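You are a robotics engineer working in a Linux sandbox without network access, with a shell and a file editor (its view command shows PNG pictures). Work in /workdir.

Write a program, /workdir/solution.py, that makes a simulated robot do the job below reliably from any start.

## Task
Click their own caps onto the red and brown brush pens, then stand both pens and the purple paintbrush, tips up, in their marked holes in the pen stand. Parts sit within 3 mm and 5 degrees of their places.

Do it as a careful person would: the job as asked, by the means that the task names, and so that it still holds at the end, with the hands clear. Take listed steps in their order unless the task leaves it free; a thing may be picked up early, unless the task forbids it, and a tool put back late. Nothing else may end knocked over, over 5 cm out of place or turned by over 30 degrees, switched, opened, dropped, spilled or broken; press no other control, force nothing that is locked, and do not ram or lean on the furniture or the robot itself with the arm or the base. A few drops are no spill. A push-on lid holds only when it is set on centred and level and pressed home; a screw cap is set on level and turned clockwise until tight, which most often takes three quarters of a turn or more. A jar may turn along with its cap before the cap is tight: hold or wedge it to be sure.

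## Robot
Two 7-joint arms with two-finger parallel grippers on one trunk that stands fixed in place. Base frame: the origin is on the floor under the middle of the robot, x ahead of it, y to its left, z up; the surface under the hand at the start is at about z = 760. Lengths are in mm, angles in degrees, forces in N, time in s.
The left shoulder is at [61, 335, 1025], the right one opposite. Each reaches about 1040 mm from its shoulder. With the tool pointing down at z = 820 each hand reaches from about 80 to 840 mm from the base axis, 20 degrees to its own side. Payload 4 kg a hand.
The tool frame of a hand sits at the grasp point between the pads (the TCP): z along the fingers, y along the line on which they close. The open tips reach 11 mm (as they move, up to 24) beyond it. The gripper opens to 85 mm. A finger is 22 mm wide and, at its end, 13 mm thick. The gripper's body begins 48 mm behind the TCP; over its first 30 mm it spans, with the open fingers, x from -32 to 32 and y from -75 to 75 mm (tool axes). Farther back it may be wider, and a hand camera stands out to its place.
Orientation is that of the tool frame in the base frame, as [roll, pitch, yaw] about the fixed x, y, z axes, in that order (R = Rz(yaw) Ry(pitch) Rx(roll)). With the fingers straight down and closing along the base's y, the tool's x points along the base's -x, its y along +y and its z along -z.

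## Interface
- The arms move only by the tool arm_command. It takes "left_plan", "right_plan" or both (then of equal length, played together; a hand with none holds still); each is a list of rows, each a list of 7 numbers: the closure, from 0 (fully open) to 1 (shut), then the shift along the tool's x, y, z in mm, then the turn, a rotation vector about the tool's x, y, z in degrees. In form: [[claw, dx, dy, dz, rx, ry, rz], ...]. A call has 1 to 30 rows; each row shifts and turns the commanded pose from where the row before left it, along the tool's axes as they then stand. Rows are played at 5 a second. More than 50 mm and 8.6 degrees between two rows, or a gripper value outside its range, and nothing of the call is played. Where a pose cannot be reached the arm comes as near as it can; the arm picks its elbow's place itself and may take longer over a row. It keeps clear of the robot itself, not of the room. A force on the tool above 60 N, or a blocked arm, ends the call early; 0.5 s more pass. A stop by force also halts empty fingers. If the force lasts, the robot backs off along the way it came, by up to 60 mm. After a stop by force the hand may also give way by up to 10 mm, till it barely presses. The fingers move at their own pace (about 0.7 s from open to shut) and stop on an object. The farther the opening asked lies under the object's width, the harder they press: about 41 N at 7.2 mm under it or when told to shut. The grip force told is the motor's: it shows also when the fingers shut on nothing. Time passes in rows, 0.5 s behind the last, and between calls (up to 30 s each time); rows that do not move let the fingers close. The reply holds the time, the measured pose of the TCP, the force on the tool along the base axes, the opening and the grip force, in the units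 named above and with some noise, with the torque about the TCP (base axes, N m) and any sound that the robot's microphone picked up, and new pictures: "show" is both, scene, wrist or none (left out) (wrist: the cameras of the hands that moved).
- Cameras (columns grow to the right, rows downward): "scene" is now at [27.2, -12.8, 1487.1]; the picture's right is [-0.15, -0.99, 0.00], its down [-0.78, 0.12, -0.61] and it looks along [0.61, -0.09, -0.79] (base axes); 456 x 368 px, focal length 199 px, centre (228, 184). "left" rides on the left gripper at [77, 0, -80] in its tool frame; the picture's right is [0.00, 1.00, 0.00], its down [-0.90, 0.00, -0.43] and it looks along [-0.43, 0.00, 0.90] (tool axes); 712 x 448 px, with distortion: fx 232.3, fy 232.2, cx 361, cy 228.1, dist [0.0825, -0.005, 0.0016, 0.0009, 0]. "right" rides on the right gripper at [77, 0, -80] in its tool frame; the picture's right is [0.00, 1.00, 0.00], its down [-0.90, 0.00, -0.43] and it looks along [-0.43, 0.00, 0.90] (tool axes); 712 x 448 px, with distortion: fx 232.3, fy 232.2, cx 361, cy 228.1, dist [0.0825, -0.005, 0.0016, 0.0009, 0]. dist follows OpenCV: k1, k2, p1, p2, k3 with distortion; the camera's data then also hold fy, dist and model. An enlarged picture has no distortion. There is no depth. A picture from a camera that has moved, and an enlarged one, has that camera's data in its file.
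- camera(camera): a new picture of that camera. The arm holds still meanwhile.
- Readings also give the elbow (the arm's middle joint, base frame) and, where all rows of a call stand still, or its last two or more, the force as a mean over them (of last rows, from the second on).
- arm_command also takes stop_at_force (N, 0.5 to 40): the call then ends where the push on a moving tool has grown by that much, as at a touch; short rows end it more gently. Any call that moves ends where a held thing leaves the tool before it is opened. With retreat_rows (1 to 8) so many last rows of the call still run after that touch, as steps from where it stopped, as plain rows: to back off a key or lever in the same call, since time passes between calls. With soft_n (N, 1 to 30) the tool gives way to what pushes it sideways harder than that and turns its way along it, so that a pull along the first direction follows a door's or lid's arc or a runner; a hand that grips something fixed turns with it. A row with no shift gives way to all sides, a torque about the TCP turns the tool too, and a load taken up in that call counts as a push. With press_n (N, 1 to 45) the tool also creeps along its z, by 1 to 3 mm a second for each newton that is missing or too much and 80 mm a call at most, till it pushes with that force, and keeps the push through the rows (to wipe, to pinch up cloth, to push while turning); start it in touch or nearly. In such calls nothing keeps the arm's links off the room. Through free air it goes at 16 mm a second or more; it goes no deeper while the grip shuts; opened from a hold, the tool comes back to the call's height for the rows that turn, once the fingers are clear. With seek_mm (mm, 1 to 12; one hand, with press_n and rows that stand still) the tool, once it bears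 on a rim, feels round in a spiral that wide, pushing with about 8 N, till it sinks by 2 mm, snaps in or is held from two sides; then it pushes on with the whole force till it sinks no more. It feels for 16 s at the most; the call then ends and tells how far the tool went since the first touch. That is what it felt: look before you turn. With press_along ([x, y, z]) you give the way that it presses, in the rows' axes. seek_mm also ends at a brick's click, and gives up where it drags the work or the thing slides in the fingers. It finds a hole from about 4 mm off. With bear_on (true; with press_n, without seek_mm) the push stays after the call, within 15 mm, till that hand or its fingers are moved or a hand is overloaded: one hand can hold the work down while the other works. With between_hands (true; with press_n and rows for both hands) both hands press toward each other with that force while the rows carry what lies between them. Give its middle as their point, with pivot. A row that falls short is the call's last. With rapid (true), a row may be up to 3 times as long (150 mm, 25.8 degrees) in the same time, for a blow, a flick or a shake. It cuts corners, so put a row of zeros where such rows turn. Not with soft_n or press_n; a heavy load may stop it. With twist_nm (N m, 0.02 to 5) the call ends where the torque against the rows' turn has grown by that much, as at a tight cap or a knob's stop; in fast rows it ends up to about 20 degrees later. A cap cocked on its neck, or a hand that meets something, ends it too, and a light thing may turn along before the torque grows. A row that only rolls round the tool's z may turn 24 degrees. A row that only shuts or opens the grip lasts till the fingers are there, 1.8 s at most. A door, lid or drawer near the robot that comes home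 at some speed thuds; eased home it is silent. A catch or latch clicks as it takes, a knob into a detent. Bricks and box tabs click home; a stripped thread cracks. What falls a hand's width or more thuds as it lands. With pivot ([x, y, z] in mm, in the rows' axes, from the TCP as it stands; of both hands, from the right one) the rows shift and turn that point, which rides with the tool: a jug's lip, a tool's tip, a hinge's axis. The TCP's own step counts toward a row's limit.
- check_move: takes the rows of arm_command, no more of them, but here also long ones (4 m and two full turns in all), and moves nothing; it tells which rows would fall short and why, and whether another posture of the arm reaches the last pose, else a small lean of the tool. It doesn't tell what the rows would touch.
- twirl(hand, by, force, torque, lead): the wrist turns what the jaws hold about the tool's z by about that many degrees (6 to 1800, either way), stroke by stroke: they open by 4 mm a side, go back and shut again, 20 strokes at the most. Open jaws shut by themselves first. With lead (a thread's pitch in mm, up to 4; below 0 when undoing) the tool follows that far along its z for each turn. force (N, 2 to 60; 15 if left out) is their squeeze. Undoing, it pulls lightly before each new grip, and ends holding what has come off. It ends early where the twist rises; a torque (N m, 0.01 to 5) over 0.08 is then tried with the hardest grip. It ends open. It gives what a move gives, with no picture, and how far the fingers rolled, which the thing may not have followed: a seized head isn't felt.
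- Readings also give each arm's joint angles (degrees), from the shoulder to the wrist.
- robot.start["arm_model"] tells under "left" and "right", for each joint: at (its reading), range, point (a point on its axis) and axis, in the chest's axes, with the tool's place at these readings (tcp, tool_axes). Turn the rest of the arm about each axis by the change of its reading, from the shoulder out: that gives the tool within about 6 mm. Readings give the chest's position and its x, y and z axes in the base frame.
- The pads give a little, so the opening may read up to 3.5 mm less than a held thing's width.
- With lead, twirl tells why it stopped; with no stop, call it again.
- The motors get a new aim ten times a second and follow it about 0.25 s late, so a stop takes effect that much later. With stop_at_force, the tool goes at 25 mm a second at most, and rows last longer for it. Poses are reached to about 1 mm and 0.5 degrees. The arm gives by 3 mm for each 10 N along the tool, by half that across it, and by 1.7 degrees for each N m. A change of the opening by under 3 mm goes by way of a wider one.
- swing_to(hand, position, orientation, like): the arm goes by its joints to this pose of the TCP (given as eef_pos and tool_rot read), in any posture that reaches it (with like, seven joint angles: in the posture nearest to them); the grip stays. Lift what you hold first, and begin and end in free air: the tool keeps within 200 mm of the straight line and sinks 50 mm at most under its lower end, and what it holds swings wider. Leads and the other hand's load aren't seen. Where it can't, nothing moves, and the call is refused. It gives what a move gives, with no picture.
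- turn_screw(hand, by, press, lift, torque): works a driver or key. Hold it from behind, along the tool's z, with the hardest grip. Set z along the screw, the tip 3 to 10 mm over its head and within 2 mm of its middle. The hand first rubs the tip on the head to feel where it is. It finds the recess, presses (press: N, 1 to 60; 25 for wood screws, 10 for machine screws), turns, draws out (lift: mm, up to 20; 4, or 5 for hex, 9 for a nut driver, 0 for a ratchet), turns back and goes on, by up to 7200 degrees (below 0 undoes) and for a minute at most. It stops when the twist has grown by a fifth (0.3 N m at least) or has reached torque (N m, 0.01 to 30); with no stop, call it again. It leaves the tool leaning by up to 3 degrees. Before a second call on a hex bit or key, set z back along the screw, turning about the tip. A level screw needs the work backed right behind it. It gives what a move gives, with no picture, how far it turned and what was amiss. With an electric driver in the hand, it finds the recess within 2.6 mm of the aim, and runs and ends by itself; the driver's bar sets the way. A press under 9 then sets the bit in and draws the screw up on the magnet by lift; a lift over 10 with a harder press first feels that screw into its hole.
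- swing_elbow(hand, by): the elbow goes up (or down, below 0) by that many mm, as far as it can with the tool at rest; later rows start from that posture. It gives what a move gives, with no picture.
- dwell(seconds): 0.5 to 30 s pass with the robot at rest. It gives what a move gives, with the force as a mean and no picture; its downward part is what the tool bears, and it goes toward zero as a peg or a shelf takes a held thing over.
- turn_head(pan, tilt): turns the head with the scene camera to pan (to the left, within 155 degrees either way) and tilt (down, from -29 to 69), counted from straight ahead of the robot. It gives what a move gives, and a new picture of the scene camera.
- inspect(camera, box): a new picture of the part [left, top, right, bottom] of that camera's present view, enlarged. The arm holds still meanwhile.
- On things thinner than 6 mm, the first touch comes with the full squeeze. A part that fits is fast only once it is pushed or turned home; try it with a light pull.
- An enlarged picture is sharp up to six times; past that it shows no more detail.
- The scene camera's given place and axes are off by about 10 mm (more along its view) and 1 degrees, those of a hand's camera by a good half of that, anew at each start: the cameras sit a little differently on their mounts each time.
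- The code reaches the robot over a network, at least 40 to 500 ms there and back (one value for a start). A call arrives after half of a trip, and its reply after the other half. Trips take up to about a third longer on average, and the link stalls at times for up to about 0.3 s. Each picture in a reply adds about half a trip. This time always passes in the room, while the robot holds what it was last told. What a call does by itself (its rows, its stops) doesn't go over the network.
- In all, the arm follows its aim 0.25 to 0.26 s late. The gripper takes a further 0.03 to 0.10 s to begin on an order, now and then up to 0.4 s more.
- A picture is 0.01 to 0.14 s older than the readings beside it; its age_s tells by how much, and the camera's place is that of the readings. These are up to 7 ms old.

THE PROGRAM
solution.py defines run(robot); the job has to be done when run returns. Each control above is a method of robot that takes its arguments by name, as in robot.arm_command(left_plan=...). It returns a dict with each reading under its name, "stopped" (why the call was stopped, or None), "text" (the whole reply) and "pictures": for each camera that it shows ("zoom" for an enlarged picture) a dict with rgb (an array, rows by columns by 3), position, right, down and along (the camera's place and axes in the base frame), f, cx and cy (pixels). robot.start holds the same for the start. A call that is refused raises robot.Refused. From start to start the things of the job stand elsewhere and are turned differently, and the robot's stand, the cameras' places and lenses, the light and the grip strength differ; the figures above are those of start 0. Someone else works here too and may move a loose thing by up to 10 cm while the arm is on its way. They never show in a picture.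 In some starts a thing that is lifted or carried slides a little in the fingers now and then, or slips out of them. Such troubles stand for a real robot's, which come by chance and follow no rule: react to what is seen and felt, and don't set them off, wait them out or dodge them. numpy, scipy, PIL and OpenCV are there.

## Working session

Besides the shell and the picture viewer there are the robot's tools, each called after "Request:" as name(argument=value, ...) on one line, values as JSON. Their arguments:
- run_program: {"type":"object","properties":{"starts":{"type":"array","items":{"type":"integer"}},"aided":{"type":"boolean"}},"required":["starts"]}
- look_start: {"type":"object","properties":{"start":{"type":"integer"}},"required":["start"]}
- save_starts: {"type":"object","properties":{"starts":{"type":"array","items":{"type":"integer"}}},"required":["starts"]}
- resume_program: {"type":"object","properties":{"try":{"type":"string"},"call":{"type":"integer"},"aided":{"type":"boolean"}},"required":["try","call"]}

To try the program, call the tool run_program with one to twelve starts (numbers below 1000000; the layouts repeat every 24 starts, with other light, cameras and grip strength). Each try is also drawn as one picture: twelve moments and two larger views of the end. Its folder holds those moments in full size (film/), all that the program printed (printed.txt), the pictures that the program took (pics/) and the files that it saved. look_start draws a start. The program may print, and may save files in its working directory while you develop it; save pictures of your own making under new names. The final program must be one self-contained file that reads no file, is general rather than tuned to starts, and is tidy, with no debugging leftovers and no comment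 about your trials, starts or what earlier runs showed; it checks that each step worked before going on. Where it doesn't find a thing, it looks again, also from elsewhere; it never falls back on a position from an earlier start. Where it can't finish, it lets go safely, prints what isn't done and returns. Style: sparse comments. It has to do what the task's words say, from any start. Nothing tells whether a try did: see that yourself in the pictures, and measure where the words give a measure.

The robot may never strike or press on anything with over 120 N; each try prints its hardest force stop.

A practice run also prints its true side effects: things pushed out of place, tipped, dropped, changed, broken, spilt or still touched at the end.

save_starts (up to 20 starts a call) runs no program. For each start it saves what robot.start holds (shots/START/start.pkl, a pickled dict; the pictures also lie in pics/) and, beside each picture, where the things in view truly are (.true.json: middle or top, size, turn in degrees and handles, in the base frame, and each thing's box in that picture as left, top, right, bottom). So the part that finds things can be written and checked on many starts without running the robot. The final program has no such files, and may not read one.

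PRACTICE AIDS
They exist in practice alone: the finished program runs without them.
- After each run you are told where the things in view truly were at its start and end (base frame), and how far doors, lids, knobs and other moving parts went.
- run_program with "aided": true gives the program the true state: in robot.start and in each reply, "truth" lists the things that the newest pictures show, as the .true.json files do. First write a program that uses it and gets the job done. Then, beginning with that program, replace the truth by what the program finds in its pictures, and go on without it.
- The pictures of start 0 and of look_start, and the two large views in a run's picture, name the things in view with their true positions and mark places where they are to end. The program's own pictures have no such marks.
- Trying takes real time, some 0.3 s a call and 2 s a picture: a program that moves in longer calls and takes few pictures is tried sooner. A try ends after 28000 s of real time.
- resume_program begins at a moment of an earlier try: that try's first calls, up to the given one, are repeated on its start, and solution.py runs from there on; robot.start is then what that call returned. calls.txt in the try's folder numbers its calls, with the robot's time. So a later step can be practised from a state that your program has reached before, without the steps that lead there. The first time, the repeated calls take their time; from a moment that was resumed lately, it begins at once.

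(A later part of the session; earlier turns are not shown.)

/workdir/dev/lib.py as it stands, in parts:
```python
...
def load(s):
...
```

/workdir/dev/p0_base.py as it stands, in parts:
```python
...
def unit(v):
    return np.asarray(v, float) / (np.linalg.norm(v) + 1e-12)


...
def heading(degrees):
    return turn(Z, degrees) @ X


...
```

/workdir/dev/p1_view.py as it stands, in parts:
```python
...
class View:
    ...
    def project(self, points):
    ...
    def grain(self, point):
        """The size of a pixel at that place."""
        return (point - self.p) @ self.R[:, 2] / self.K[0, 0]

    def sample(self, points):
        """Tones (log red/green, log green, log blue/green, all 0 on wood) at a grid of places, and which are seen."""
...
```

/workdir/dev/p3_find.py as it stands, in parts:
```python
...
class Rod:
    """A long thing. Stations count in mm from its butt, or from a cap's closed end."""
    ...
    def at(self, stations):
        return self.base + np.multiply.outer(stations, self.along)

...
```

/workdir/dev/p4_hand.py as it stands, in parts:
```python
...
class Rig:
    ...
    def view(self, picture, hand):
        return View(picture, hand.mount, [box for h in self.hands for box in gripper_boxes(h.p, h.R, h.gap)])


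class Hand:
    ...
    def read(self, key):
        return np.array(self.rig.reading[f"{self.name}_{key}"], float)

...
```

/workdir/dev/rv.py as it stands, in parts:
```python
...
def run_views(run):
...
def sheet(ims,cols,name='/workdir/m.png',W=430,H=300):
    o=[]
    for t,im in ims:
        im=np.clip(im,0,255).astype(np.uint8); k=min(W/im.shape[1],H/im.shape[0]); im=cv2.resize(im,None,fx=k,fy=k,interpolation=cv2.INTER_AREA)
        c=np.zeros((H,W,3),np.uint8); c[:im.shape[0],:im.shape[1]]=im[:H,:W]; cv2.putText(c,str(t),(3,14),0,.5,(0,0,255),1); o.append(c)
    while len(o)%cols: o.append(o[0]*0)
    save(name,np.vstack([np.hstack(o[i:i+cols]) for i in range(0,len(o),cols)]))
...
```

View /workdir/m.png

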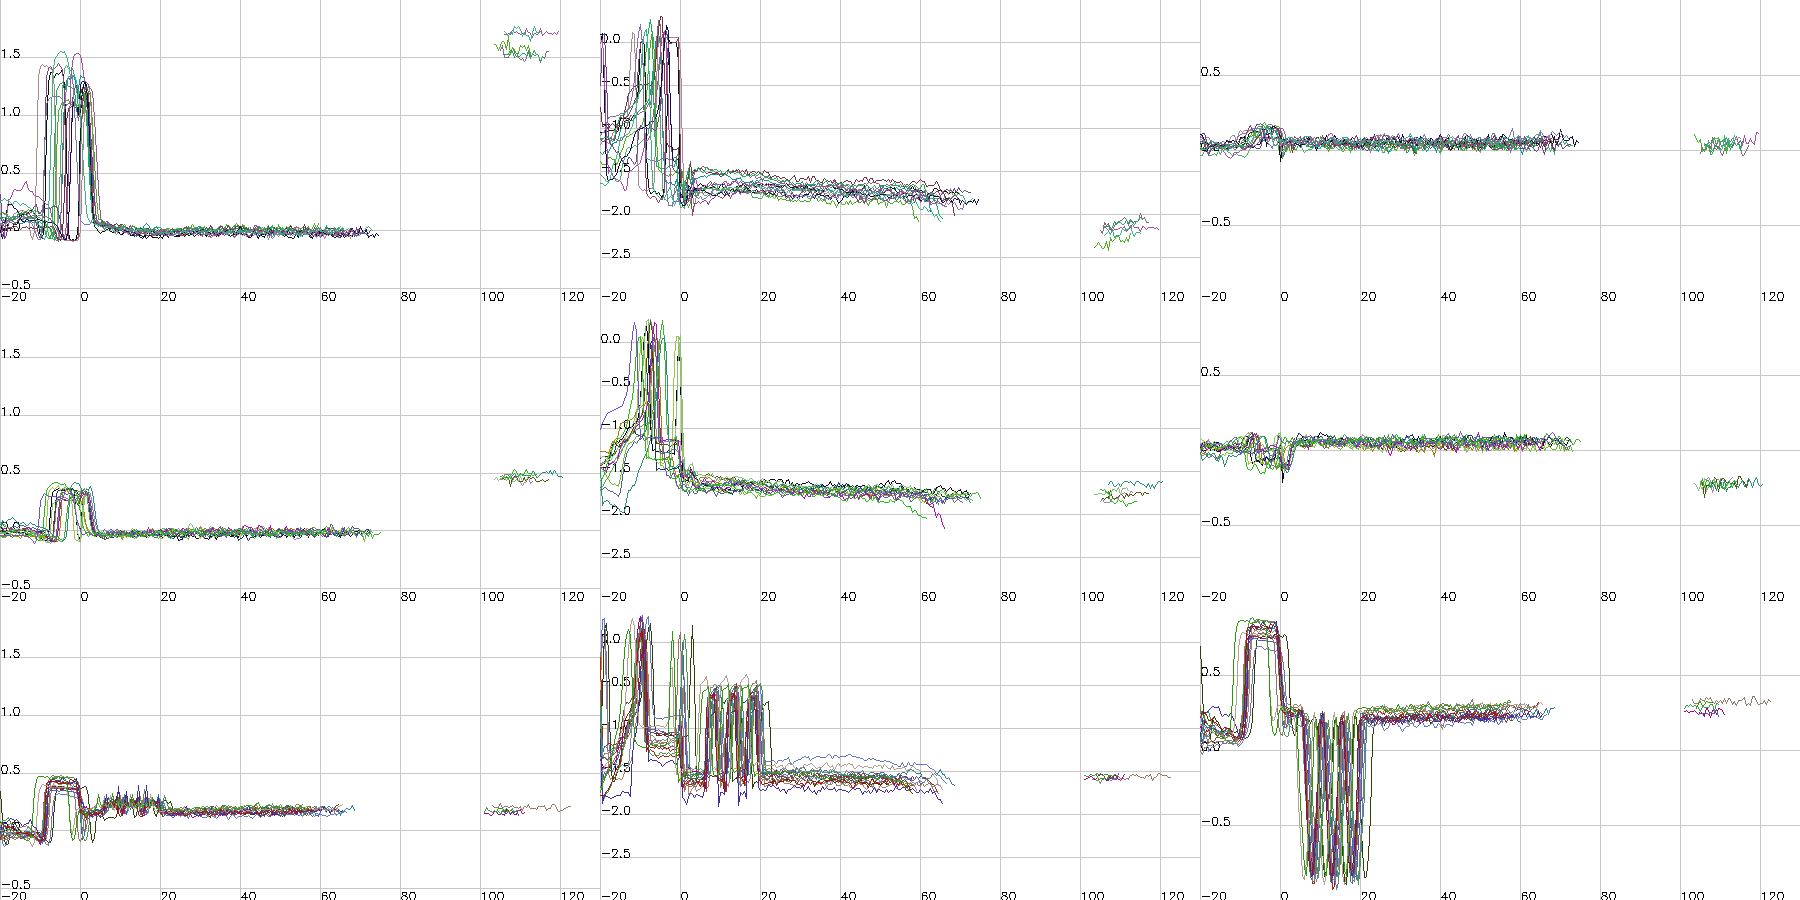

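```bash
cd /workdir; for s in 0 1 2 4 5 6 7 8; do echo "== $s"; awk '/> insert/{f=1} f&&(/T round/||/> insert/||/> stand /||/< insert/)' runs/011_start$s/log.txt | cut -c1-70 | sed 's/  */ /g; s/T round paintbrush//; s/> insert.*/INS/; s/> stand \([a-z]*\).*/[\1]/; s/< insert//; s/\.0//g' | tr '\n' ' ' | cut -c1-520; echo; done; python3 -c "
import json;d=json.load(open('shots/0/pics/000_scene.true.json')) if __import__('os').path.exists('shots/0/pics/000_scene.true.json') else None
print(str(d)[:1500])"; ls shots/0 shots/0/* start0/pics
```

```text
== 0
 INS   [400, -382, 896] 117 0   [400, -382, 864] 117 0   = True   [399, -382, 863] 117 0 [brown]  INS   = True 

== 1
 INS   [450, -282, 898] 121 1   [451, -282, 864] 121 1   = True   [454, -279, 863] 121 3 [brown]  INS   = True [red]  INS   = False  INS   = False   [454, -279, 863] 121 4   [452, -273, 863] 128 4 [red]  INS   = True 

== 2
 INS   [400, -333, 896] 101 0   [400, -332, 863] 102 0   = True   [399, -331, 864] 102 0   [400, -331, 863] 102 0 [brown]  INS   = True [red]  INS   = True 

== 4
 INS   [400, -281, 896] 103 0   [400, -282, 863] 103 0   = True   [399, -281, 864] 103 0   [400, -281, 863] 103 0 [brown]  INS   = True [red]  INS   = True 

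== 5
 INS   [449, -332, 897] 116 0   [450, -332, 864] 117 0   = True   [450, -331, 864] 117 1   [450, -332, 863] 117 0 [brown]  INS   = True [red]  INS   = True 

== 6
 INS   [400, -182, 897] 102 0   [400, -183, 864] 102 0   = True   [402, -179, 864] 102 2 [brown]  INS   = True [red]  INS   = True 

== 7
 INS   [400, -382, 897] 112 0   [400, -382, 864] 112 0   = True   [400, -382, 863] 112 0   [400, -383, 863] 112 0 [red]  INS   = True 

== 8
 INS   [401, -181, 897] 105 0   [401, -181, 863] 105 0   = True   [400, -181, 864] 105 0   [401, -181, 863] 105 0 [brown]  INS   = True [red]  INS   = False  INS   = False  INS   = False  INS   = False  INS   = False  INS   = False   [402, -113, 879] 118 14   [415, -63, 887] 131 22   [427, -103, 864] 127 3 [red] [red]   [425, -98, 863] 127 0 [red] [red] 

{'time_s': 0.0, 'things': [{'name': 'red brush pen', 'centre': [511.0, 88.0, 765.0], 'size': [11.0, 11.0, 131.0], 'yaw': -156.0, 'tilt': 90, 'foot_top_z': [759.0, 772.0], 'box': [170, 197, 198, 212]}, {'name': 'brown brush pen', 'centre': [510.0, 58.0, 765.0], 'size': [11.0, 11.0, 131.0], 'yaw': -156.0, 'tilt': 90, 'foot_top_z': [759.0, 772.0], 'box': [177, 197, 204, 211]}, {'name': 'round paintbrush', 'centre': [540.0, -147.0, 770.0], 'size': [8.0, 8.0, 187.0], 'yaw': -70.0, 'tilt': 85, 'foot_top_z': [758.0, 782.0], 'box': [221, 181, 256, 203]}, {'name': 'red pen cap', 'centre': [696.0, 14.0, 766.0], 'size': [15.0, 13.0, 46.0], 'yaw': 18.0, 'tilt': 90, 'foot_top_z': [758.0, 775.0]}, {'name': 'brown pen cap', 'centre': [675.0, 19.0, 767.0], 'size': [15.0, 13.0, 46.0], 'yaw': 21.0, 'tilt': 90, 'foot_top_z': [757.0, 777.0]}, {'name': 'pen stand', 'centre': [400.0, -340.0, 781.0], 'size': [132.0, 56.0, 42.0], 'yaw': -90.0, 'tilt': 0, 'foot_top_z': [760.0, 802.0], 'box': [273, 201, 311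, 222]}, {'name': 'stained paper towel', 'centre': [613.0, 148.0, 764.0], 'corners': [[712.0, 108.0, 763.0], [631.0, 232.0, 764.0], [509.0, 179.0, 763.0], [661.0, 77.0, 765.0]], 'top_z': 775.0, 'box': [152, 170, 186, 207]}, {'name': 'sketchbook cover', 'centre': [598.0, -269.0, 764.0], 'handles': [[598.0, -371.0, 764.0]], 'moves': 'turns', 'axis': [-1.0, -0.01, 0.0], 'pivot': [596.0, -163.0, 768.0], 'now': -0.0, 'shut_open': [180.0, 0.0], 'box': [237, 169, 285, 190]}, {'name': 'black brush pen', 'ce
shots/0/start.pkl

shots/0:
pics
start.pkl

shots/0/pics:
000_left.json
000_left.png
000_left.true.json
000_right.json
000_right.png
000_right.true.json
000_scene.json
000_scene.png
000_scene.true.json

start0/pics:
000_left.json
000_left.png
000_right.json
000_right.png
000_scene.json
000_scene.png
```

```bash
cd /workdir; grep -n "! " runs/011_start7/log.txt | head -4; awk '/> cap_pen brown/{f=1} f' runs/011_start7/log.txt | grep -v '^ *\. ' | cut -c1-200 | grep -v "T red\|T brown brush" | head -90
```

```text
407:  ! press: the cap doesn't slide on
408: ! cap_pen: the cap doesn't slide on
489:  ! facing: the right hand can't get a view
490: ! cap_pen: the right hand can't get a view
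> cap_pen brown @181 t=332.3
 > ready brown cap fn [410  40] @181 t=332.3
  > find brown cap @181 t=332.3
   < search V185 brown cap 759.62 = [<brown cap mid [675.1   3.2 765.6] hd 115.4 el 0.0 m 0.98> <brown cap mid [844.5 215.1 765.6] hd -145.3 el 0.0 m 0.13> <brown cap mid [869.3 229.3 765.6] hd 27.5 e
   < search V187 brown cap 759.62 = [<brown cap mid [675.    4.  765.6] hd -64.9 el 0.0 m 0.97> <brown cap mid [682.6 -15.8 765.6] hd 89.7 el 0.0 m 0.14> <brown cap mid [569.  -97.1 765.6] hd 48.7 el 
  < find  = [<brown cap mid [675.    4.  765.6] hd -64.9 el 0.0 m 0.97> V187]
  < choose [<grip right brown cap s13 p0 w1 e0 o0 crowd 0 cost 0.0> <gr = <grip right brown cap s13 p0 w1 e0 o0 crowd 0 cost 1.6>
 < ready  = <grip right brown cap s13 p0 w1 e0 o0 crowd 0 cost 1.6>
 > ready brown pen fn [380 220] @187 t=340.9
  > find brown pen @187 t=340.9
   < search V189 brown pen 759.62 = [<brown pen mid [507.6  34.2 764.7] hd -63.0 el 0.0 m 0.95> <brown pen mid [595.5 298.9 764.7] hd -2.7 el 0.0 m 0.51> <brown pen mid [ 208.2 -162.9  764.7] hd 90.1 
   < search V191 brown pen 759.62 = [<brown pen mid [509.3  34.2 764.7] hd -63.3 el 0.0 m 0.96> <brown pen mid [525.9   1.7 764.7] hd -62.8 el 0.0 m 0.05> <brown pen mid [633.4  90.3 764.7] hd -27.7 e
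  < find  = [<brown pen mid [509.3  34.2 764.7] hd -63.3 el 0.0 m 0.96> V191]
  < choose [<grip left brown pen s46 p0 w1 e0 o0 crowd 0 cost 1.2> <gri = <grip left brown pen s58 p0 w1 e0 o0 crowd 0 cost 0.3>
 < ready  = <grip left brown pen s58 p0 w1 e0 o0 crowd 0 cost 0.3>
 > free_spot left [380 220] 140 45 @191 t=347.3
 < free_spot  = [380.  214.  759.6]
 > find brown cap [right] @194 t=352.2
  < search V202 brown cap 759.62 = [<brown cap mid [673.2   4.6 765.6] hd -65.1 el 0.0 m 0.98> <brown cap mid [697.4 -90.5 765.6] hd 92.8 el 0.0 m 0.07> <brown cap mid [619.8  81.4 765.6] hd -83.8 el 
 < find  = [<brown cap mid [673.2   4.6 765.6] hd -65.1 el 0.0 m 0.98> V202]
 > facing <brown cap mid [673.2   4.6 765.6] hd -65.1 el 0.0 m 0.98> @202 t=374.8
  < hollowness V204 <brown cap mid [673.2   5.7 765.6] hd -65.6 el 0.0 m 0. = 0.72
  < hollowness V206 <brown cap mid [673.7   5.3 765.6] hd 115.8 el 0.0 m 0. = 0.69
 < facing  = <brown cap mid [673.2   5.7 765.6] hd -65.6 el 0.0 m 0.76>
 > pick <grip left brown pen s58 p0 w1 e0 o0 crowd 0 cost 0.3> [380.  214.  759.6] @206 t=384.1
 > pick <grip right brown cap s13 p0 w1 e0 o0 crowd 0 cost 0.0> [673.2   5.7 765.6] @224 t=419.7
    T brown pen cap [674.0, 5.0, 768.0] 24.0 90
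    T brown pen cap [674.0, 4.0, 813.0] 24.0 90
   T brown pen cap [710.0, 2.0, 829.0] 169.0 73
   T brown pen cap [743.0, -15.0, 816.0] -106.0 90
 > line_up  @241 t=464.1
  > sight_pair  @241 t=464.1
  < sight_pair  = [<brown pen mid [645.9  12.3 815.2] hd -14.6 el 0.0 m 0.58> <brown cap mid [743.3 -16.1 815. ] hd 162.2 el 2.8 m 0.39>]
    T brown pen cap [735.0, -10.0, 816.0] -103.0 92
  > sight_pair  @244 t=465.5
  < sight_pair  = [<brown pen mid [645.5  12.6 814.9] hd -14.5 el 0.1 m 0.59> <brown cap mid [736.7 -10.2 815.5] hd 167.8 el -2.1 m 0.44>]
    T brown pen cap [733.0, -11.0, 817.0] -105.0 90
  > sight_pair  @247 t=466.9
  < sight_pair  = [<brown pen mid [645.6  12.7 814.9] hd -14.5 el 0.3 m 0.59> <brown cap mid [736.1 -11.5 816.1] hd 165.0 el -0.2 m 0.40>]
    T brown pen cap [732.0, -10.0, 816.0] -104.0 90
  > sight_pair  @250 t=468.1
  < sight_pair  = [<brown pen mid [645.6  12.7 814.9] hd -14.5 el 0.3 m 0.61> <brown cap mid [733.9 -10.3 814.4] hd 164.7 el 1.4 m 0.44>]
    T brown pen cap [733.0, -10.0, 817.0] -104.0 92
  > sight_pair  @253 t=469.4
  < sight_pair  = [<brown pen mid [645.6  12.8 815. ] hd -14.5 el 0.2 m 0.59> <brown cap mid [735.5 -10.  815.9] hd 166.7 el -1.9 m 0.45>]
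    T brown pen cap [732.0, -10.0, 816.0] -105.0 91
  > sight_pair  @256 t=470.7
  < sight_pair  = [<brown pen mid [645.6  12.7 814.8] hd -14.5 el 0.3 m 0.61> <brown cap mid [735.2 -10.4 815.1] hd 165.1 el -1.3 m 0.39>]
 < line_up  = [<brown pen mid [645.6  12.7 814.8] hd -14.5 el 0.3 m 0.61> <brown cap mid [735.2 -10.4 815.1] hd 165.1 el -1.3 m 0.39>]
 > press <brown pen mid [645.6  12.7 814.8] hd -14.5 el 0.3 m 0.61> <brown cap mid [735.2 -10.4 815.1] hd 165.1 el -1.3 m 0.39> @258 t=470.7
    T brown pen cap [729.0, -10.0, 815.0] -105.0 91
    T brown pen cap [741.0, -12.0, 816.0] -105.0 90
  ! press: the cap doesn't slide on
 ! cap_pen: the cap doesn't slide on
> recover the cap doesn't slide on @260 t=473.6
   T brown pen cap [741.0, -12.0, 817.0] -105.0 90
 > lay right @262 t=477.2
    T brown pen cap [736.0, -16.0, 847.0] -105.0 90
    T brown pen cap [698.0, -8.0, 849.0] -100.0 86
    T brown pen cap [681.0, -3.0, 849.0] -101.0 87
    T brown pen cap [669.0, 5.0, 837.0] -106.0 90
    T brown pen cap [673.0, 5.0, 809.0] -106.0 90
    T brown pen cap [673.0, 6.0, 783.0] -106.0 90
    T brown pen cap [673.0, 5.0, 767.0] -106.0 90
    T brown pen cap [673.0, 5.0, 767.0] -105.0 90
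 > lay left @271 t=490.4
> cap_pen brown @284 t=514.0
 > ready brown cap fn [410  40] @284 t=514.0
  > find brown cap @284 t=514.0
   < search V288 brown cap 759.62 = [<brown cap mid [673.9   4.3 765.6] hd 165.6 el 0.0 m 0.99> <brown cap mid [624.5  82.  765.6] hd -94.4 el 0.0 m 0.06> <brown cap mid [570.3 -96.9 765.6] hd 53.0 el
  < find  = [<brown cap mid [673.9   4.3 765.6] hd 165.6 el 0.0 m 0.99> V288]
  < choose [<grip right brown cap s13 p0 w1 e0 o0 crowd 0 cost 0.0> <gr = <grip right brown cap s13 p0 w1 e0 o0 crowd 0 cost 1.6>
 < ready  = <grip right brown cap s13 p0 w1 e0 o0 crowd 0 cost 1.6>
 > ready brown pen fn [380 220] @288 t=519.7
  > find brown pen @288 t=519.7
   < search V291 brown pen 759.62 = [<brown pen mid [380.  213.1 764.7] hd -14.8 el 0.0 m 0.93> <brown pen mid [209.2 107.5 764.7] hd -89.5 el 0.0 m 0.14> <brown pen mid [209.1 107.9 764.7] hd -89.6 e
  < find  = [<brown pen mid [380.  213.1 764.7] hd -14.8 el 0.0 m 0.93> V291]
  < choose [<grip left brown pen s46 p0 w1 e0 o0 crowd 0 cost 1.2> <gri = <grip left brown pen s58 p0 w1 e0 o0 crowd 0 cost 1.2>
 < ready  = <grip left brown pen s58 p0 w1 e0 o0 crowd 0 cost 1.2>
 > free_spot left [380 220] 140 45 @291 t=524.9
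 < free_spot  = [376.  162.  759.6]
 > find brown cap [right] @293 t=528.6
  < search V301 brown cap 759.62 = [<brown cap mid [672.3   5.5 765.6] hd 165.6 el 0.0 m 0.96> <brown cap mid [749.   -2.8 765.6] hd -85.9 el 0.0 m 0.08> <brown cap mid [742.5  -3.  765.6] hd 79.1 el 
 < find  = [<brown cap mid [672.3   5.5 765.6] hd 165.6 el 0.0 m 0.96> V301]
 > facing <brown cap mid [672.3   5.5 765.6] hd 165.6 el 0.0 m 0.96> @301 t=549.1
  < hollowness V303 <brown cap mid [671.8   5.6 765.6] hd 165.1 el 0.0 m 0. = 0.53
  ! facing: the right hand can't get a view
 ! cap_pen: the right hand can't get a view
> recover the right hand can't get a view @303 t=552.0
> cap_pen brown @303 t=552.0
```

```bash
cd /workdir; for s in 0 1 2 4 5 6 7 8; do grep -h "< hollow" runs/011_start$s/log.txt | sed 's/.*\(V[0-9]*\) <\([a-z]*\).*= /\1 \2 /' | tr '\n' ' '; echo; done; python3 -c "
import json;d=json.load(open('shots/0/pics/000_scene.true.json'))
print([k for k in d]); print([t for t in d['things'] if 'stand' in t['name'] or len(t)>7][:3])"; ls runs/011_start6 runs/011_start6/film
```

```text
V522 brown 0.68 V524 brown 0.84 
V116 red 1.29 V119 red 0.59 V237 brown 1.53 V239 brown 0.54 
V113 red 0.58 V115 red 1.14 V229 brown 0.55 V232 brown 1.22 
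V87 red 0.62 V89 red 1.11 V224 brown 1.19 V227 brown 0.58 
V124 red 0.58 V127 red 1.12 V249 brown 1.50 V251 brown 0.51 
V111 red 1.58 V113 red 0.41 V232 brown 0.35 V235 brown 1.60 
V107 red 0.62 V110 red 1.50 V204 brown 0.72 V206 brown 0.69 V303 brown 0.53 V326 brown 0.51 V370 brown 0.50 
V112 red 0.51 V115 red 1.28 V232 brown 1.49 V234 brown 0.43 
['time_s', 'things']
[{'name': 'pen stand', 'centre': [400.0, -340.0, 781.0], 'size': [132.0, 56.0, 42.0], 'yaw': -90.0, 'tilt': 0, 'foot_top_z': [760.0, 802.0], 'box': [273, 201, 311, 222]}, {'name': 'sketchbook cover', 'centre': [598.0, -269.0, 764.0], 'handles': [[598.0, -371.0, 764.0]], 'moves': 'turns', 'axis': [-1.0, -0.01, 0.0], 'pivot': [596.0, -163.0, 768.0], 'now': -0.0, 'shut_open': [180.0, 0.0], 'box': [237, 169, 285, 190]}]
runs/011_start6:
calls.txt
film
film.png
log.txt
pics
printed.txt
solution.py
views.pkl

runs/011_start6/film:
00_0s.png
01_42s.png
02_75s.png
03_128s.png
04_185s.png
05_233s.png
06_330s.png
07_410s.png
08_571s.png
09_786s.png
10_873s.png
11_1000s.png
```

View /workdir/runs/011_start6/film.png

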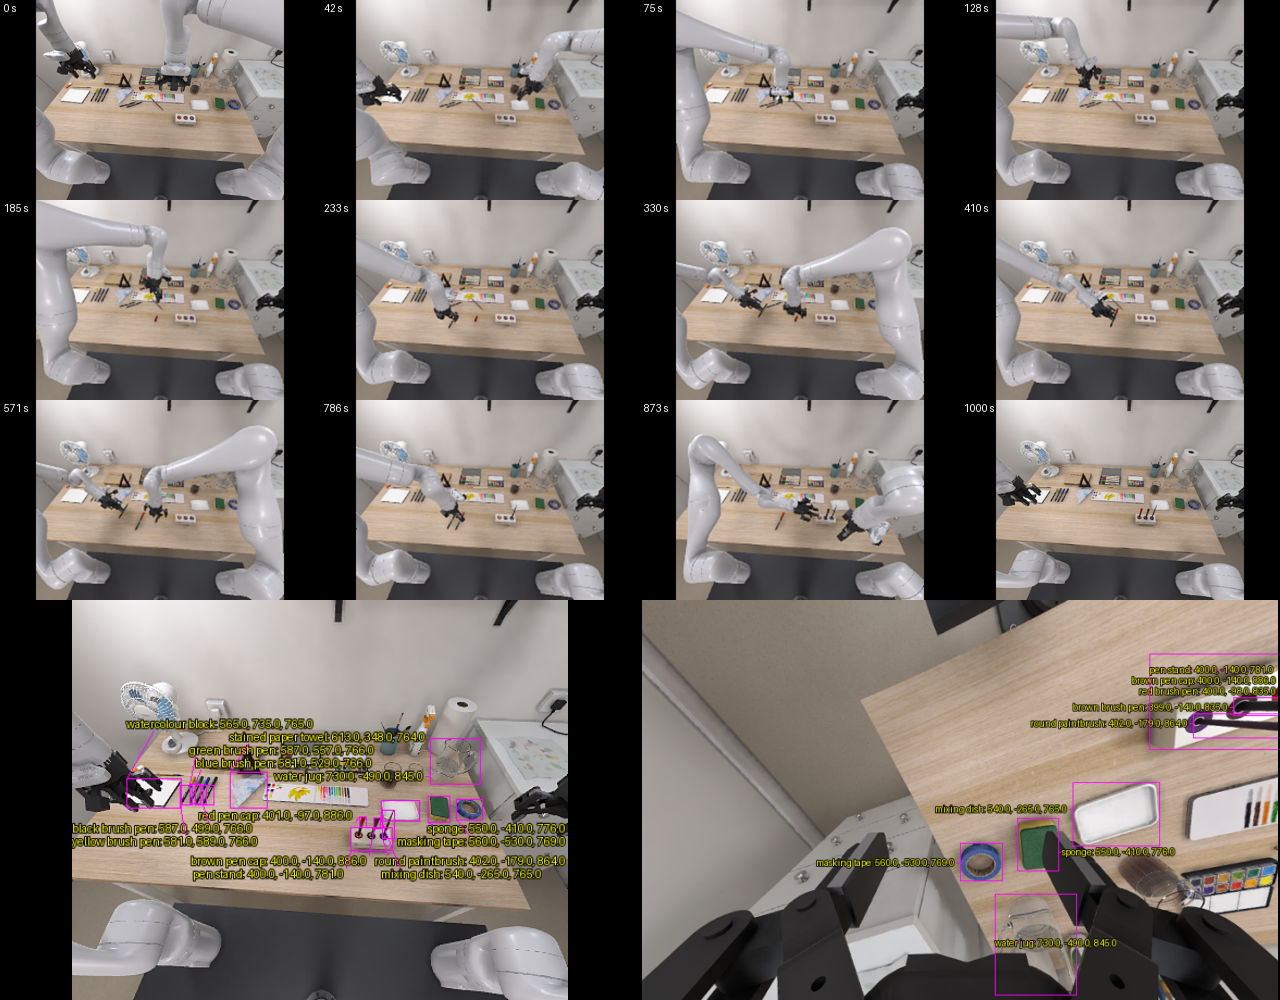

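```bash
cd /workdir; cat > dev/d1.py <<'EOF'
exec(open('/workdir/dev/rv.py').read())
ims=[]
for s,ns in ((0,(522,524)),(7,(204,206)),(4,(87,89)),(2,(229,232)),(6,(232,235)),(7,(243,242))):
    V,l=run_views(f'011_start{s}')
    ims+=[(f'{s}:{n}',V[n].rgb) for n in ns if n in V]
sheet(ims,4)
EOF
python3 dev/d1.py; grep -n -B12 -A3 "V522" runs/011_start0/log.txt | grep -v '\. [0-9]' | cut -c1-170
```

```text
647- < free_spot  = [370.  172.  759.5]
648- > find brown cap [right] @513 t=1018.5
655-  < search V520 brown cap 759.50 = [<brown cap mid [674.3  19.8 765.5] hd -68.0 el 0.0 m 0.97> <brown cap mid [626.3  19.4 765.5] hd 91.8 el 0.0 m 0.12> <brown cap mi
656- < find  = [<brown cap mid [674.3  19.8 765.5] hd -68.0 el 0.0 m 0.97> V520]
657- > facing <brown cap mid [674.3  19.8 765.5] hd -68.0 el 0.0 m 0.97> @520 t=1038.0
659:  < hollowness V522 <brown cap mid [674.2  23.  765.5] hd -68.8 el 0.0 m 0. = 0.68
661-  < hollowness V524 <brown cap mid [675.9  17.2 765.5] hd 112.4 el 0.0 m 0. = 0.84
662- < facing  = <brown cap mid [675.9  17.2 765.5] hd 112.4 el 0.0 m 0.80>
```

View /workdir/m.png

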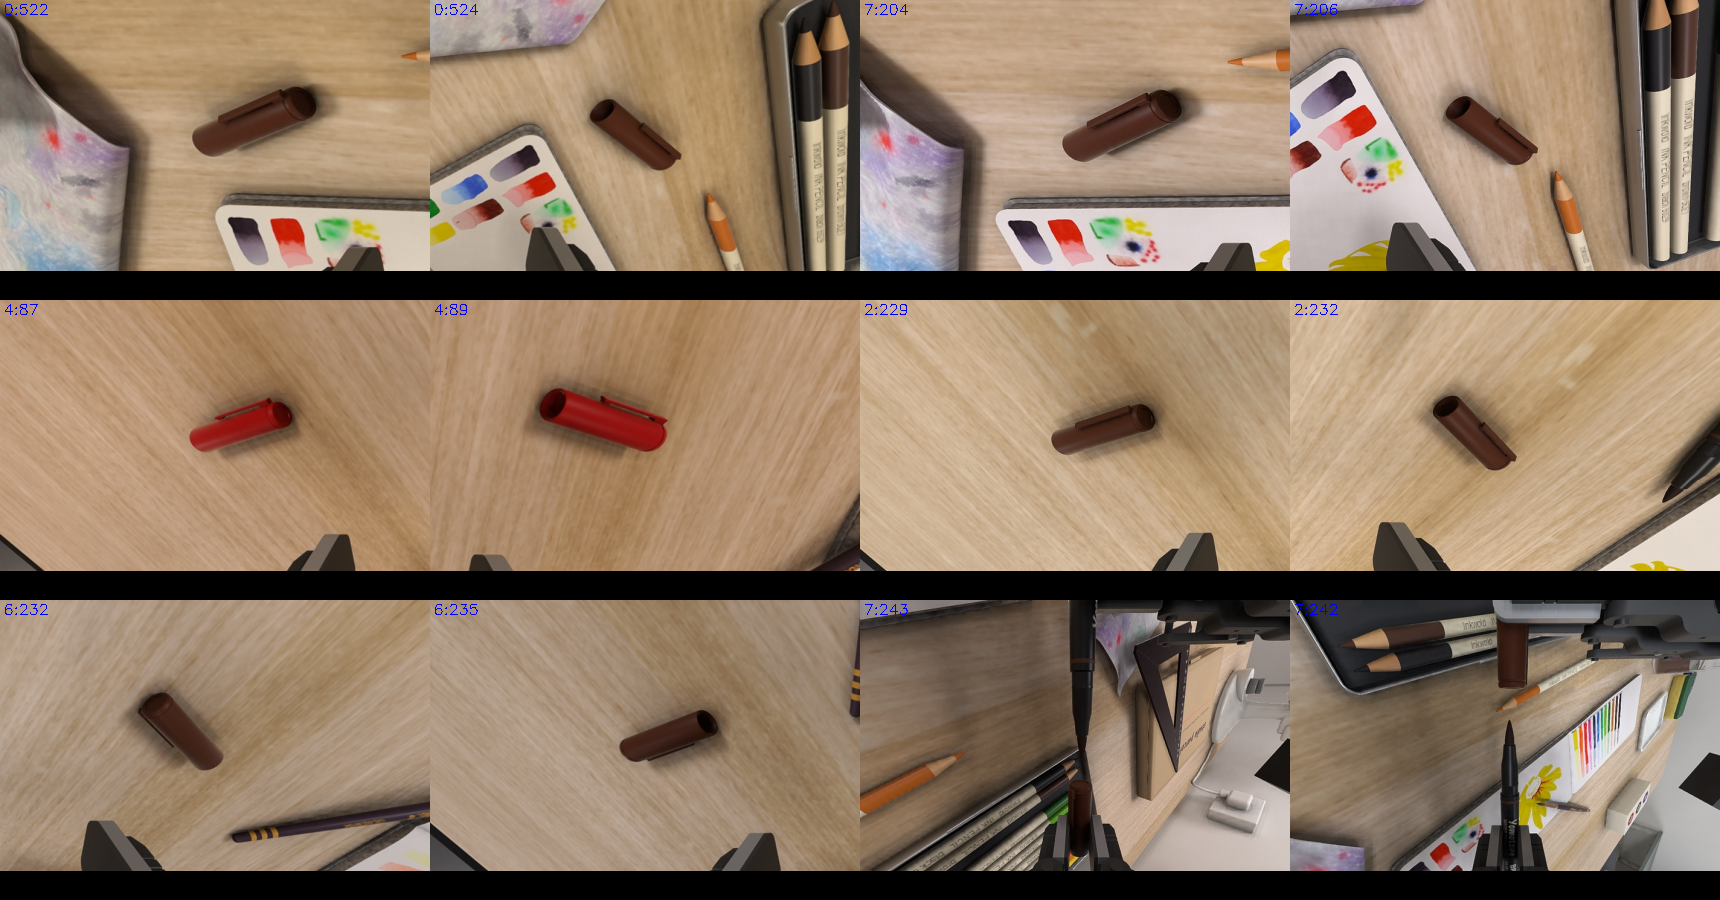

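```bash
cd /workdir; cat > dev/d3.py <<'EOF'
exec(open('/workdir/dev/rv.py').read())
def holl(view,cap,pc,r,blur):
    across = unit(np.cross(cap.along, Z)); up = np.cross(across, cap.along)
    a, b = (o[..., None] for o in np.meshgrid(*[np.linspace(-1, 1, 15)] * 2))
    end = view.sample(cap.at(cap.length) + r * a * across + 5 * b * up)[0][..., :2].sum(-1)
    side = view.sample(cap.at(30) + 8 * a * cap.along + 3 * b * across + 5.5 * up)[0][..., :2].sum(-1)
    return np.median(side) - np.percentile(end,pc)
for run in sorted(glob.glob('runs/01[01]_*')):
    run=run[5:]; V,l=run_views(run); txt=open(f'runs/{run}/log.txt').read(); o=[]
    for m in re.finditer(r'< hollowness V(\d+) <(\w+) cap mid \[(.*?)\] hd (\S+).*= (\S+)',txt):
        mid=np.array(m[3].split(),float); al=heading(float(m[4])); cap=Rod('cap',m[2],mid-23*al,al); v=V[int(m[1])]
        o.append(f'{m[2][0]} {m[5]}->{holl(v,cap,10,2.5,0):.2f}/{holl(v,cap,25,2.5,0):.2f}')
    print(run[-7:],' | '.join(o))
EOF
python3 dev/d3.py; awk '/> find red pen/{f++} f==1' runs/011_start0/log.txt | grep -v '^ *\. ' | grep -v " T " | cut -c1-220 | head -12
```

```text
_start3 r 1.14->1.34/1.21 | r 0.58->0.81/0.72 | b 1.22->1.37/1.26 | b 0.55->0.81/0.68
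_start0 b 0.68->0.85/0.74 | b 0.84->1.34/1.01
_start1 r 1.29->1.41/1.33 | r 0.59->0.84/0.72 | b 1.53->1.59/1.53 | b 0.54->0.85/0.67
_start2 r 0.58->0.79/0.71 | r 1.14->1.41/1.28 | b 0.55->0.86/0.71 | b 1.22->1.42/1.32
_start4 r 0.62->0.94/0.80 | r 1.11->1.40/1.26 | b 1.19->1.38/1.25 | b 0.58->0.84/0.73
_start5 r 0.58->0.85/0.74 | r 1.12->1.30/1.21 | b 1.50->1.58/1.52 | b 0.51->0.83/0.65
_start6 r 1.58->1.64/1.60 | r 0.41->0.64/0.50 | b 0.35->0.65/0.47 | b 1.60->1.63/1.61
_start7 r 0.62->0.82/0.75 | r 1.50->1.59/1.53 | b 0.72->1.09/0.90 | b 0.69->1.59/1.06 | b 0.53->0.91/0.76 | b 0.51->0.85/0.74 | b 0.50->0.85/0.75
_start8 r 0.51->0.81/0.75 | r 1.28->1.56/1.52 | b 1.49->1.57/1.51 | b 0.43->0.70/0.55
  > find red pen @72 t=145.6
   < search V74 red pen 759.50 = [<red pen mid [208.2  -7.5 764.6] hd -89.8 el 0.0 m 0.26> <red pen mid [207.9  38.6 764.6] hd 90.3 el 0.0 m 0.26> <red pen mid [208.1 -10.2 764.6] hd -89.8 el 0.0 m 0.25>…]
   < search V76 red pen 759.50 = [<red pen mid [119.3 418.  764.6] hd 4.8 el 0.0 m 0.12> <red pen mid [127.8 414.  764.6] hd 11.4 el 0.0 m 0.06> <red pen mid [660.8 519.1 764.6] hd 92.5 el 0.0 m 0.06>…]
   < search V79 red pen 759.50 = [<red pen mid [591.1 299.6 764.6] hd -1.5 el 0.0 m 0.30> <red pen mid [214.5 155.3 764.6] hd -89.9 el 0.0 m 0.07> <red pen mid [585.1 390.5 764.6] hd 0.9 el 0.0 m 0.07>…]
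   < search V81 red pen 759.50 = [<red pen mid [590.4 299.7 764.6] hd -1.7 el 0.0 m 0.30> <red pen mid [554.9 300.7 764.6] hd 178.3 el 0.0 m 0.12> <red pen mid [583.4 330.5 764.6] hd -1.2 el 0.0 m 0.09>…]
   < search V86 red pen 759.50 = [<red pen mid [760.2 -84.2 764.6] hd -90.1 el 0.0 m 0.27> <red pen mid [ 208.2 -235.1  764.6] hd 89.9 el 0.0 m 0.23> <red pen mid [ 208.1 -284.4  764.6] hd -90.2 el 0.0 m 0.22>…]
   < search V88 red pen 759.50 = [<red pen mid [758.5 -83.7 764.6] hd -90.1 el 0.0 m 0.29> <red pen mid [758.9 -12.7 764.6] hd 89.6 el 0.0 m 0.27> <red pen mid [ 797.6 -139.1  764.6] hd -0.5 el 0.0 m 0.15>…]
   < search V90 red pen 759.50 = [<red pen mid [758.  -76.5 764.6] hd 89.9 el 0.0 m 0.26> <red pen mid [759.  -11.6 764.6] hd 88.6 el 0.0 m 0.25> <red pen mid [513.5  88.4 764.6] hd -64.6 el 0.0 m 0.25>…]
   < search V93 red pen 759.50 = [<red pen mid [509.6  58.5 764.6] hd -66.6 el 0.0 m 0.20> <red pen mid [207.8 242.8 764.6] hd -89.2 el 0.0 m 0.14> <red pen mid [144.  447.4 764.6] hd 0.3 el 0.0 m 0.13>…]
   < search V98 red pen 759.50 = [<red pen mid [764.7 -81.4 764.6] hd -90.0 el 0.0 m 0.21> <red pen mid [ 208.9 -113.9  764.6] hd 89.1 el 0.0 m 0.14> <red pen mid [507.2  55.  764.6] hd -65.4 el 0.0 m 0.04>…]
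   < search V101 red pen 759.50 = [<red pen mid [-48.6 299.8 764.6] hd -90.3 el 0.0 m 0.16> <red pen mid [126.3 418.5 764.6] hd 1.6 el 0.0 m 0.12> <red pen mid [102.  361.9 764.6] hd -61.6 el 0.0 m 0.12>…]
   < search V104 red pen 759.50 = [<red pen mid [759.5 -83.5 764.6] hd -90.1 el 0.0 m 0.28> <red pen mid [760.4 -13.6 764.6] hd 88.8 el 0.0 m 0.26> <red pen mid [ 794.5 -260.1  764.6] hd 91.5 el 0.0 m 0.14>…]
```

```bash
cd /workdir; cat > dev/d1.py <<'EOF'
exec(open('/workdir/dev/rv.py').read())
V,l=run_views('011_start0'); ims=[]
print([ (n,V[n].hand[0]) for n in V if 14<n<135])
for n in V:
    v=V[n]; u=v.project(np.array([510,72,765.]))
    if 40<n<140 and 60<u[0]<v.rgb.shape[1]-60 and 40<u[1]<v.rgb.shape[0]-40:
        h=int(110/v.grain(np.array([510,72,765.]))); x,y=u.astype(int)
        ims.append((n,cv2.resize(v.rgb[max(0,y-h):y+h,max(0,x-h):x+h],None,fx=3,fy=3,interpolation=cv2.INTER_CUBIC)))
sheet(ims[:8],4,W=430,H=430)
EOF
python3 dev/d1.py; awk '/> cap_pen brown/{f++} f>=1' runs/011_start0/log.txt | grep -v '^ *\. ' | grep  "brown pen 759\|!\|choose\|pick\|T red brush\|T brown brush" | cut -c1-170 | head -50
```

```text
[(16, 'r'), (18, 'r'), (25, 'l'), (27, 'l'), (30, 'l'), (32, 'l'), (34, 'l'), (36, 'l'), (38, 'l'), (44, 'r'), (50, 'l'), (52, 'l'), (55, 'l'), (57, 'l'), (72, 'l'), (74, 'l'), (76, 'l'), (79, 'l'), (81, 'l'), (86, 'l'), (88, 'l'), (90, 'l'), (93, 'l'), (98, 'l'), (101, 'l'), (104, 'l'), (108, 'l'), (113, 'l'), (118, 'l'), (121, 'l'), (123, 'l'), (128, 'l'), (130, 'l'), (134, 'l')]
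  < choose [<grip right brown cap s13 p0 w1 e0 o0 crowd 0 cost 0.0> <gr = <grip right brown cap s13 p0 w1 e0 o0 crowd 0 cost 1.6>
   < search V391 brown pen 759.50 = [<brown pen mid [595.2 300.6 764.6] hd 178.4 el 0.0 m 0.30> <brown pen mid [514.2  59.7 764.6] hd -64.8 el 0.0 m 0.11> <brown pen mid 
   < search V394 brown pen 759.50 = [<brown pen mid [588.2 300.  764.6] hd -1.7 el 0.0 m 0.31> <brown pen mid [559.2 444.1 764.6] hd 176.1 el 0.0 m 0.13> <brown pen mid [
   < search V397 brown pen 759.50 = [<brown pen mid [561.3 445.4 764.6] hd 177.0 el 0.0 m 0.18> <brown pen mid [127.8 417.7 764.6] hd 0.8 el 0.0 m 0.18> <brown pen mid [1
   < search V400 brown pen 759.50 = [<brown pen mid [590.2 299.3 764.6] hd -1.5 el 0.0 m 0.34> <brown pen mid [212.7 384.  764.6] hd -90.7 el 0.0 m 0.13> <brown pen mid [
   < search V405 brown pen 759.50 = [<brown pen mid [760.6 -20.  764.6] hd -89.3 el 0.0 m 0.50> <brown pen mid [760.9 -84.9 764.6] hd -90.0 el 0.0 m 0.32> <brown pen mid 
   < search V408 brown pen 759.50 = [<brown pen mid [757.3 -82.3 764.6] hd -90.1 el 0.0 m 0.30> <brown pen mid [757.8 -13.8 764.6] hd 89.6 el 0.0 m 0.28> <brown pen mid [
   < search V410 brown pen 759.50 = [<brown pen mid [758.4 -83.5 764.6] hd -90.1 el 0.0 m 0.31> <brown pen mid [ 794.8 -139.1  764.6] hd -0.8 el 0.0 m 0.30> <brown pen mi
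   < search V415 brown pen 759.50 = [<brown pen mid [ 206.  -213.3  764.6] hd -89.9 el 0.0 m 0.06> <brown pen mid [  20.7 -155.5  764.6] hd 94.1 el 0.0 m 0.00> <brown pen
   < search V420 brown pen 759.50 = [<brown pen mid [758.  -77.  764.6] hd 89.8 el 0.0 m 0.29> <brown pen mid [759.1 -13.1 764.6] hd 88.7 el 0.0 m 0.28> <brown pen mid [5
   < search V423 brown pen 759.50 = [<brown pen mid [509.8  57.7 764.6] hd -66.6 el 0.0 m 0.24> <brown pen mid [143.7 448.  764.6] hd 0.3 el 0.0 m 0.18> <brown pen mid [2
   < search V428 brown pen 759.50 = [<brown pen mid [765.1 -82.2 764.6] hd -89.9 el 0.0 m 0.46> <brown pen mid [511.7  88.9 764.6] hd -66.7 el 0.0 m 0.22> <brown pen mid 
   < search V431 brown pen 759.50 = [<brown pen mid [126.1 419.5 764.6] hd 1.0 el 0.0 m 0.26> <brown pen mid [-48.7 298.1 764.6] hd -89.8 el 0.0 m 0.17> <brown pen mid [1
   < search V434 brown pen 759.50 = [<brown pen mid [759.4 -84.3 764.6] hd -90.1 el 0.0 m 0.31> <brown pen mid [760.2 -19.8 764.6] hd -91.1 el 0.0 m 0.30> <brown pen mid 
   < search V438 brown pen 759.50 = [<brown pen mid [597.6 298.7 764.6] hd 178.5 el 0.0 m 0.27> <brown pen mid [585.6 329.7 764.6] hd -1.3 el 0.0 m 0.08> <brown pen mid [
   < search V443 brown pen 759.50 = [<brown pen mid [121.1 447.1 764.6] hd 0.5 el 0.0 m 0.16> <brown pen mid [201.  368.1 764.6] hd 89.3 el 0.0 m 0.14> <brown pen mid [-1
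   < search V448 brown pen 759.50 = [<brown pen mid [ 114.3 -437.7  764.6] hd -0.1 el 0.0 m 0.17> <brown pen mid [ 180.3 -352.7  764.6] hd 89.3 el 0.0 m 0.13> <brown pen 
   < search V451 brown pen 759.50 = [<brown pen mid [ 210.  -362.3  764.6] hd 89.2 el 0.0 m 0.14> <brown pen mid [ 773.9 -351.5  764.6] hd -179.2 el 0.0 m 0.08> <brown pe
   < search V453 brown pen 759.50 = [<brown pen mid [206.7 385.7 764.6] hd 89.0 el 0.0 m 0.22> <brown pen mid [587.4 395.6 764.6] hd -179.7 el 0.0 m 0.02> <brown pen mid 
   ! find: the brown pen can't be found
  ! ready: the brown pen can't be found
 ! cap_pen: the brown pen can't be found
  < choose [<grip right brown cap s13 p0 w1 e0 o0 crowd 0 cost 0.0> <gr = <grip right brown cap s13 p0 w1 e0 o0 crowd 0 cost 1.7>
   < search V460 brown pen 759.50 = [<brown pen mid [595.8 300.4 764.6] hd 178.5 el 0.0 m 0.30> <brown pen mid [ 207.2 -200.8  764.6] hd -90.0 el 0.0 m 0.22> <brown pen m
   < search V463 brown pen 759.50 = [<brown pen mid [590.4 299.9 764.6] hd -1.7 el 0.0 m 0.32> <brown pen mid [557.8 444.2 764.6] hd 176.2 el 0.0 m 0.13> <brown pen mid [
   < search V466 brown pen 759.50 = [<brown pen mid [559.6 445.7 764.6] hd 177.1 el 0.0 m 0.18> <brown pen mid [128.7 417.5 764.6] hd 0.5 el 0.0 m 0.17> <brown pen mid [1
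   < search V469 brown pen 759.50 = [<brown pen mid [509.5  58.  764.6] hd -65.7 el 0.0 m 0.58> <brown pen mid [589.7 298.9 764.6] hd -1.4 el 0.0 m 0.34> <brown pen mid [
   < search V472 brown pen 759.50 = [<brown pen mid [510.7  58.9 764.6] hd -66.1 el 0.0 m 0.94> <brown pen mid [510.8  89.3 764.6] hd -66.1 el 0.0 m 0.20> <brown pen mid 
  < choose [<grip left brown pen s46 p0 w1 e0 o0 crowd 0 cost 1.2> <gri = <grip left brown pen s46 p0 w1 e0 o0 crowd 229 cost 30.3>
   < choose [<grip left brown pen s6 p0 w1 e0 o0 crowd 0 cost 1.0> <grip = <grip left brown pen s106 p0 w1 e0 o0 crowd 104 cost 14.1>
   > pick <grip left brown pen s106 p0 w1 e0 o0 crowd 104 cost 14.1> [380.  220.  759.5] @475 t=960.8
      T brown brush pen [511.0, 58.0, 765.0] -155.0 90
      T brown brush pen [505.0, 55.0, 765.0] -156.0 90
    ! pick: the fingers missed the brown pen
   ! set_out: the fingers missed the brown pen
  ! ready: the fingers missed the brown pen
 ! cap_pen: the fingers missed the brown pen
  < choose [<grip right brown cap s13 p0 w1 e0 o0 crowd 0 cost 0.0> <gr = <grip right brown cap s13 p0 w1 e0 o0 crowd 0 cost 1.6>
   < search V490 brown pen 759.50 = [<brown pen mid [505.5  56.  764.6] hd -65.8 el 0.0 m 0.94> <brown pen mid [510.6  88.5 764.6] hd -66.0 el 0.0 m 0.31> <brown pen mid 
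  < choose [<grip left brown pen s46 p0 w1 e0 o0 crowd 0 cost 1.2> <gri = <grip left brown pen s46 p0 w1 e0 o0 crowd 292 cost 38.0>
   < choose [<grip left brown pen s6 p0 w1 e0 o0 crowd 0 cost 1.0> <grip = <grip left brown pen s106 p0 w1 e0 o0 crowd 53 cost 7.6>
   > pick <grip left brown pen s106 p0 w1 e0 o0 crowd 53 cost 7.6> [380.  220.  759.5] @493 t=988.9
      T red brush pen [511.0, 87.0, 770.0] -129.0 98
      T red brush pen [511.0, 87.0, 769.0] -156.0 96
      T brown brush pen [507.0, 56.0, 765.0] -155.0 90
      T red brush pen [509.0, 88.0, 765.0] -160.0 90
      T brown brush pen [506.0, 57.0, 810.0] -155.0 90
      T brown brush pen [432.0, 143.0, 812.0] -131.0 90
      T brown brush pen [381.0, 220.0, 801.0] -105.0 91
      T brown brush pen [381.0, 220.0, 775.0] -105.0 91
```

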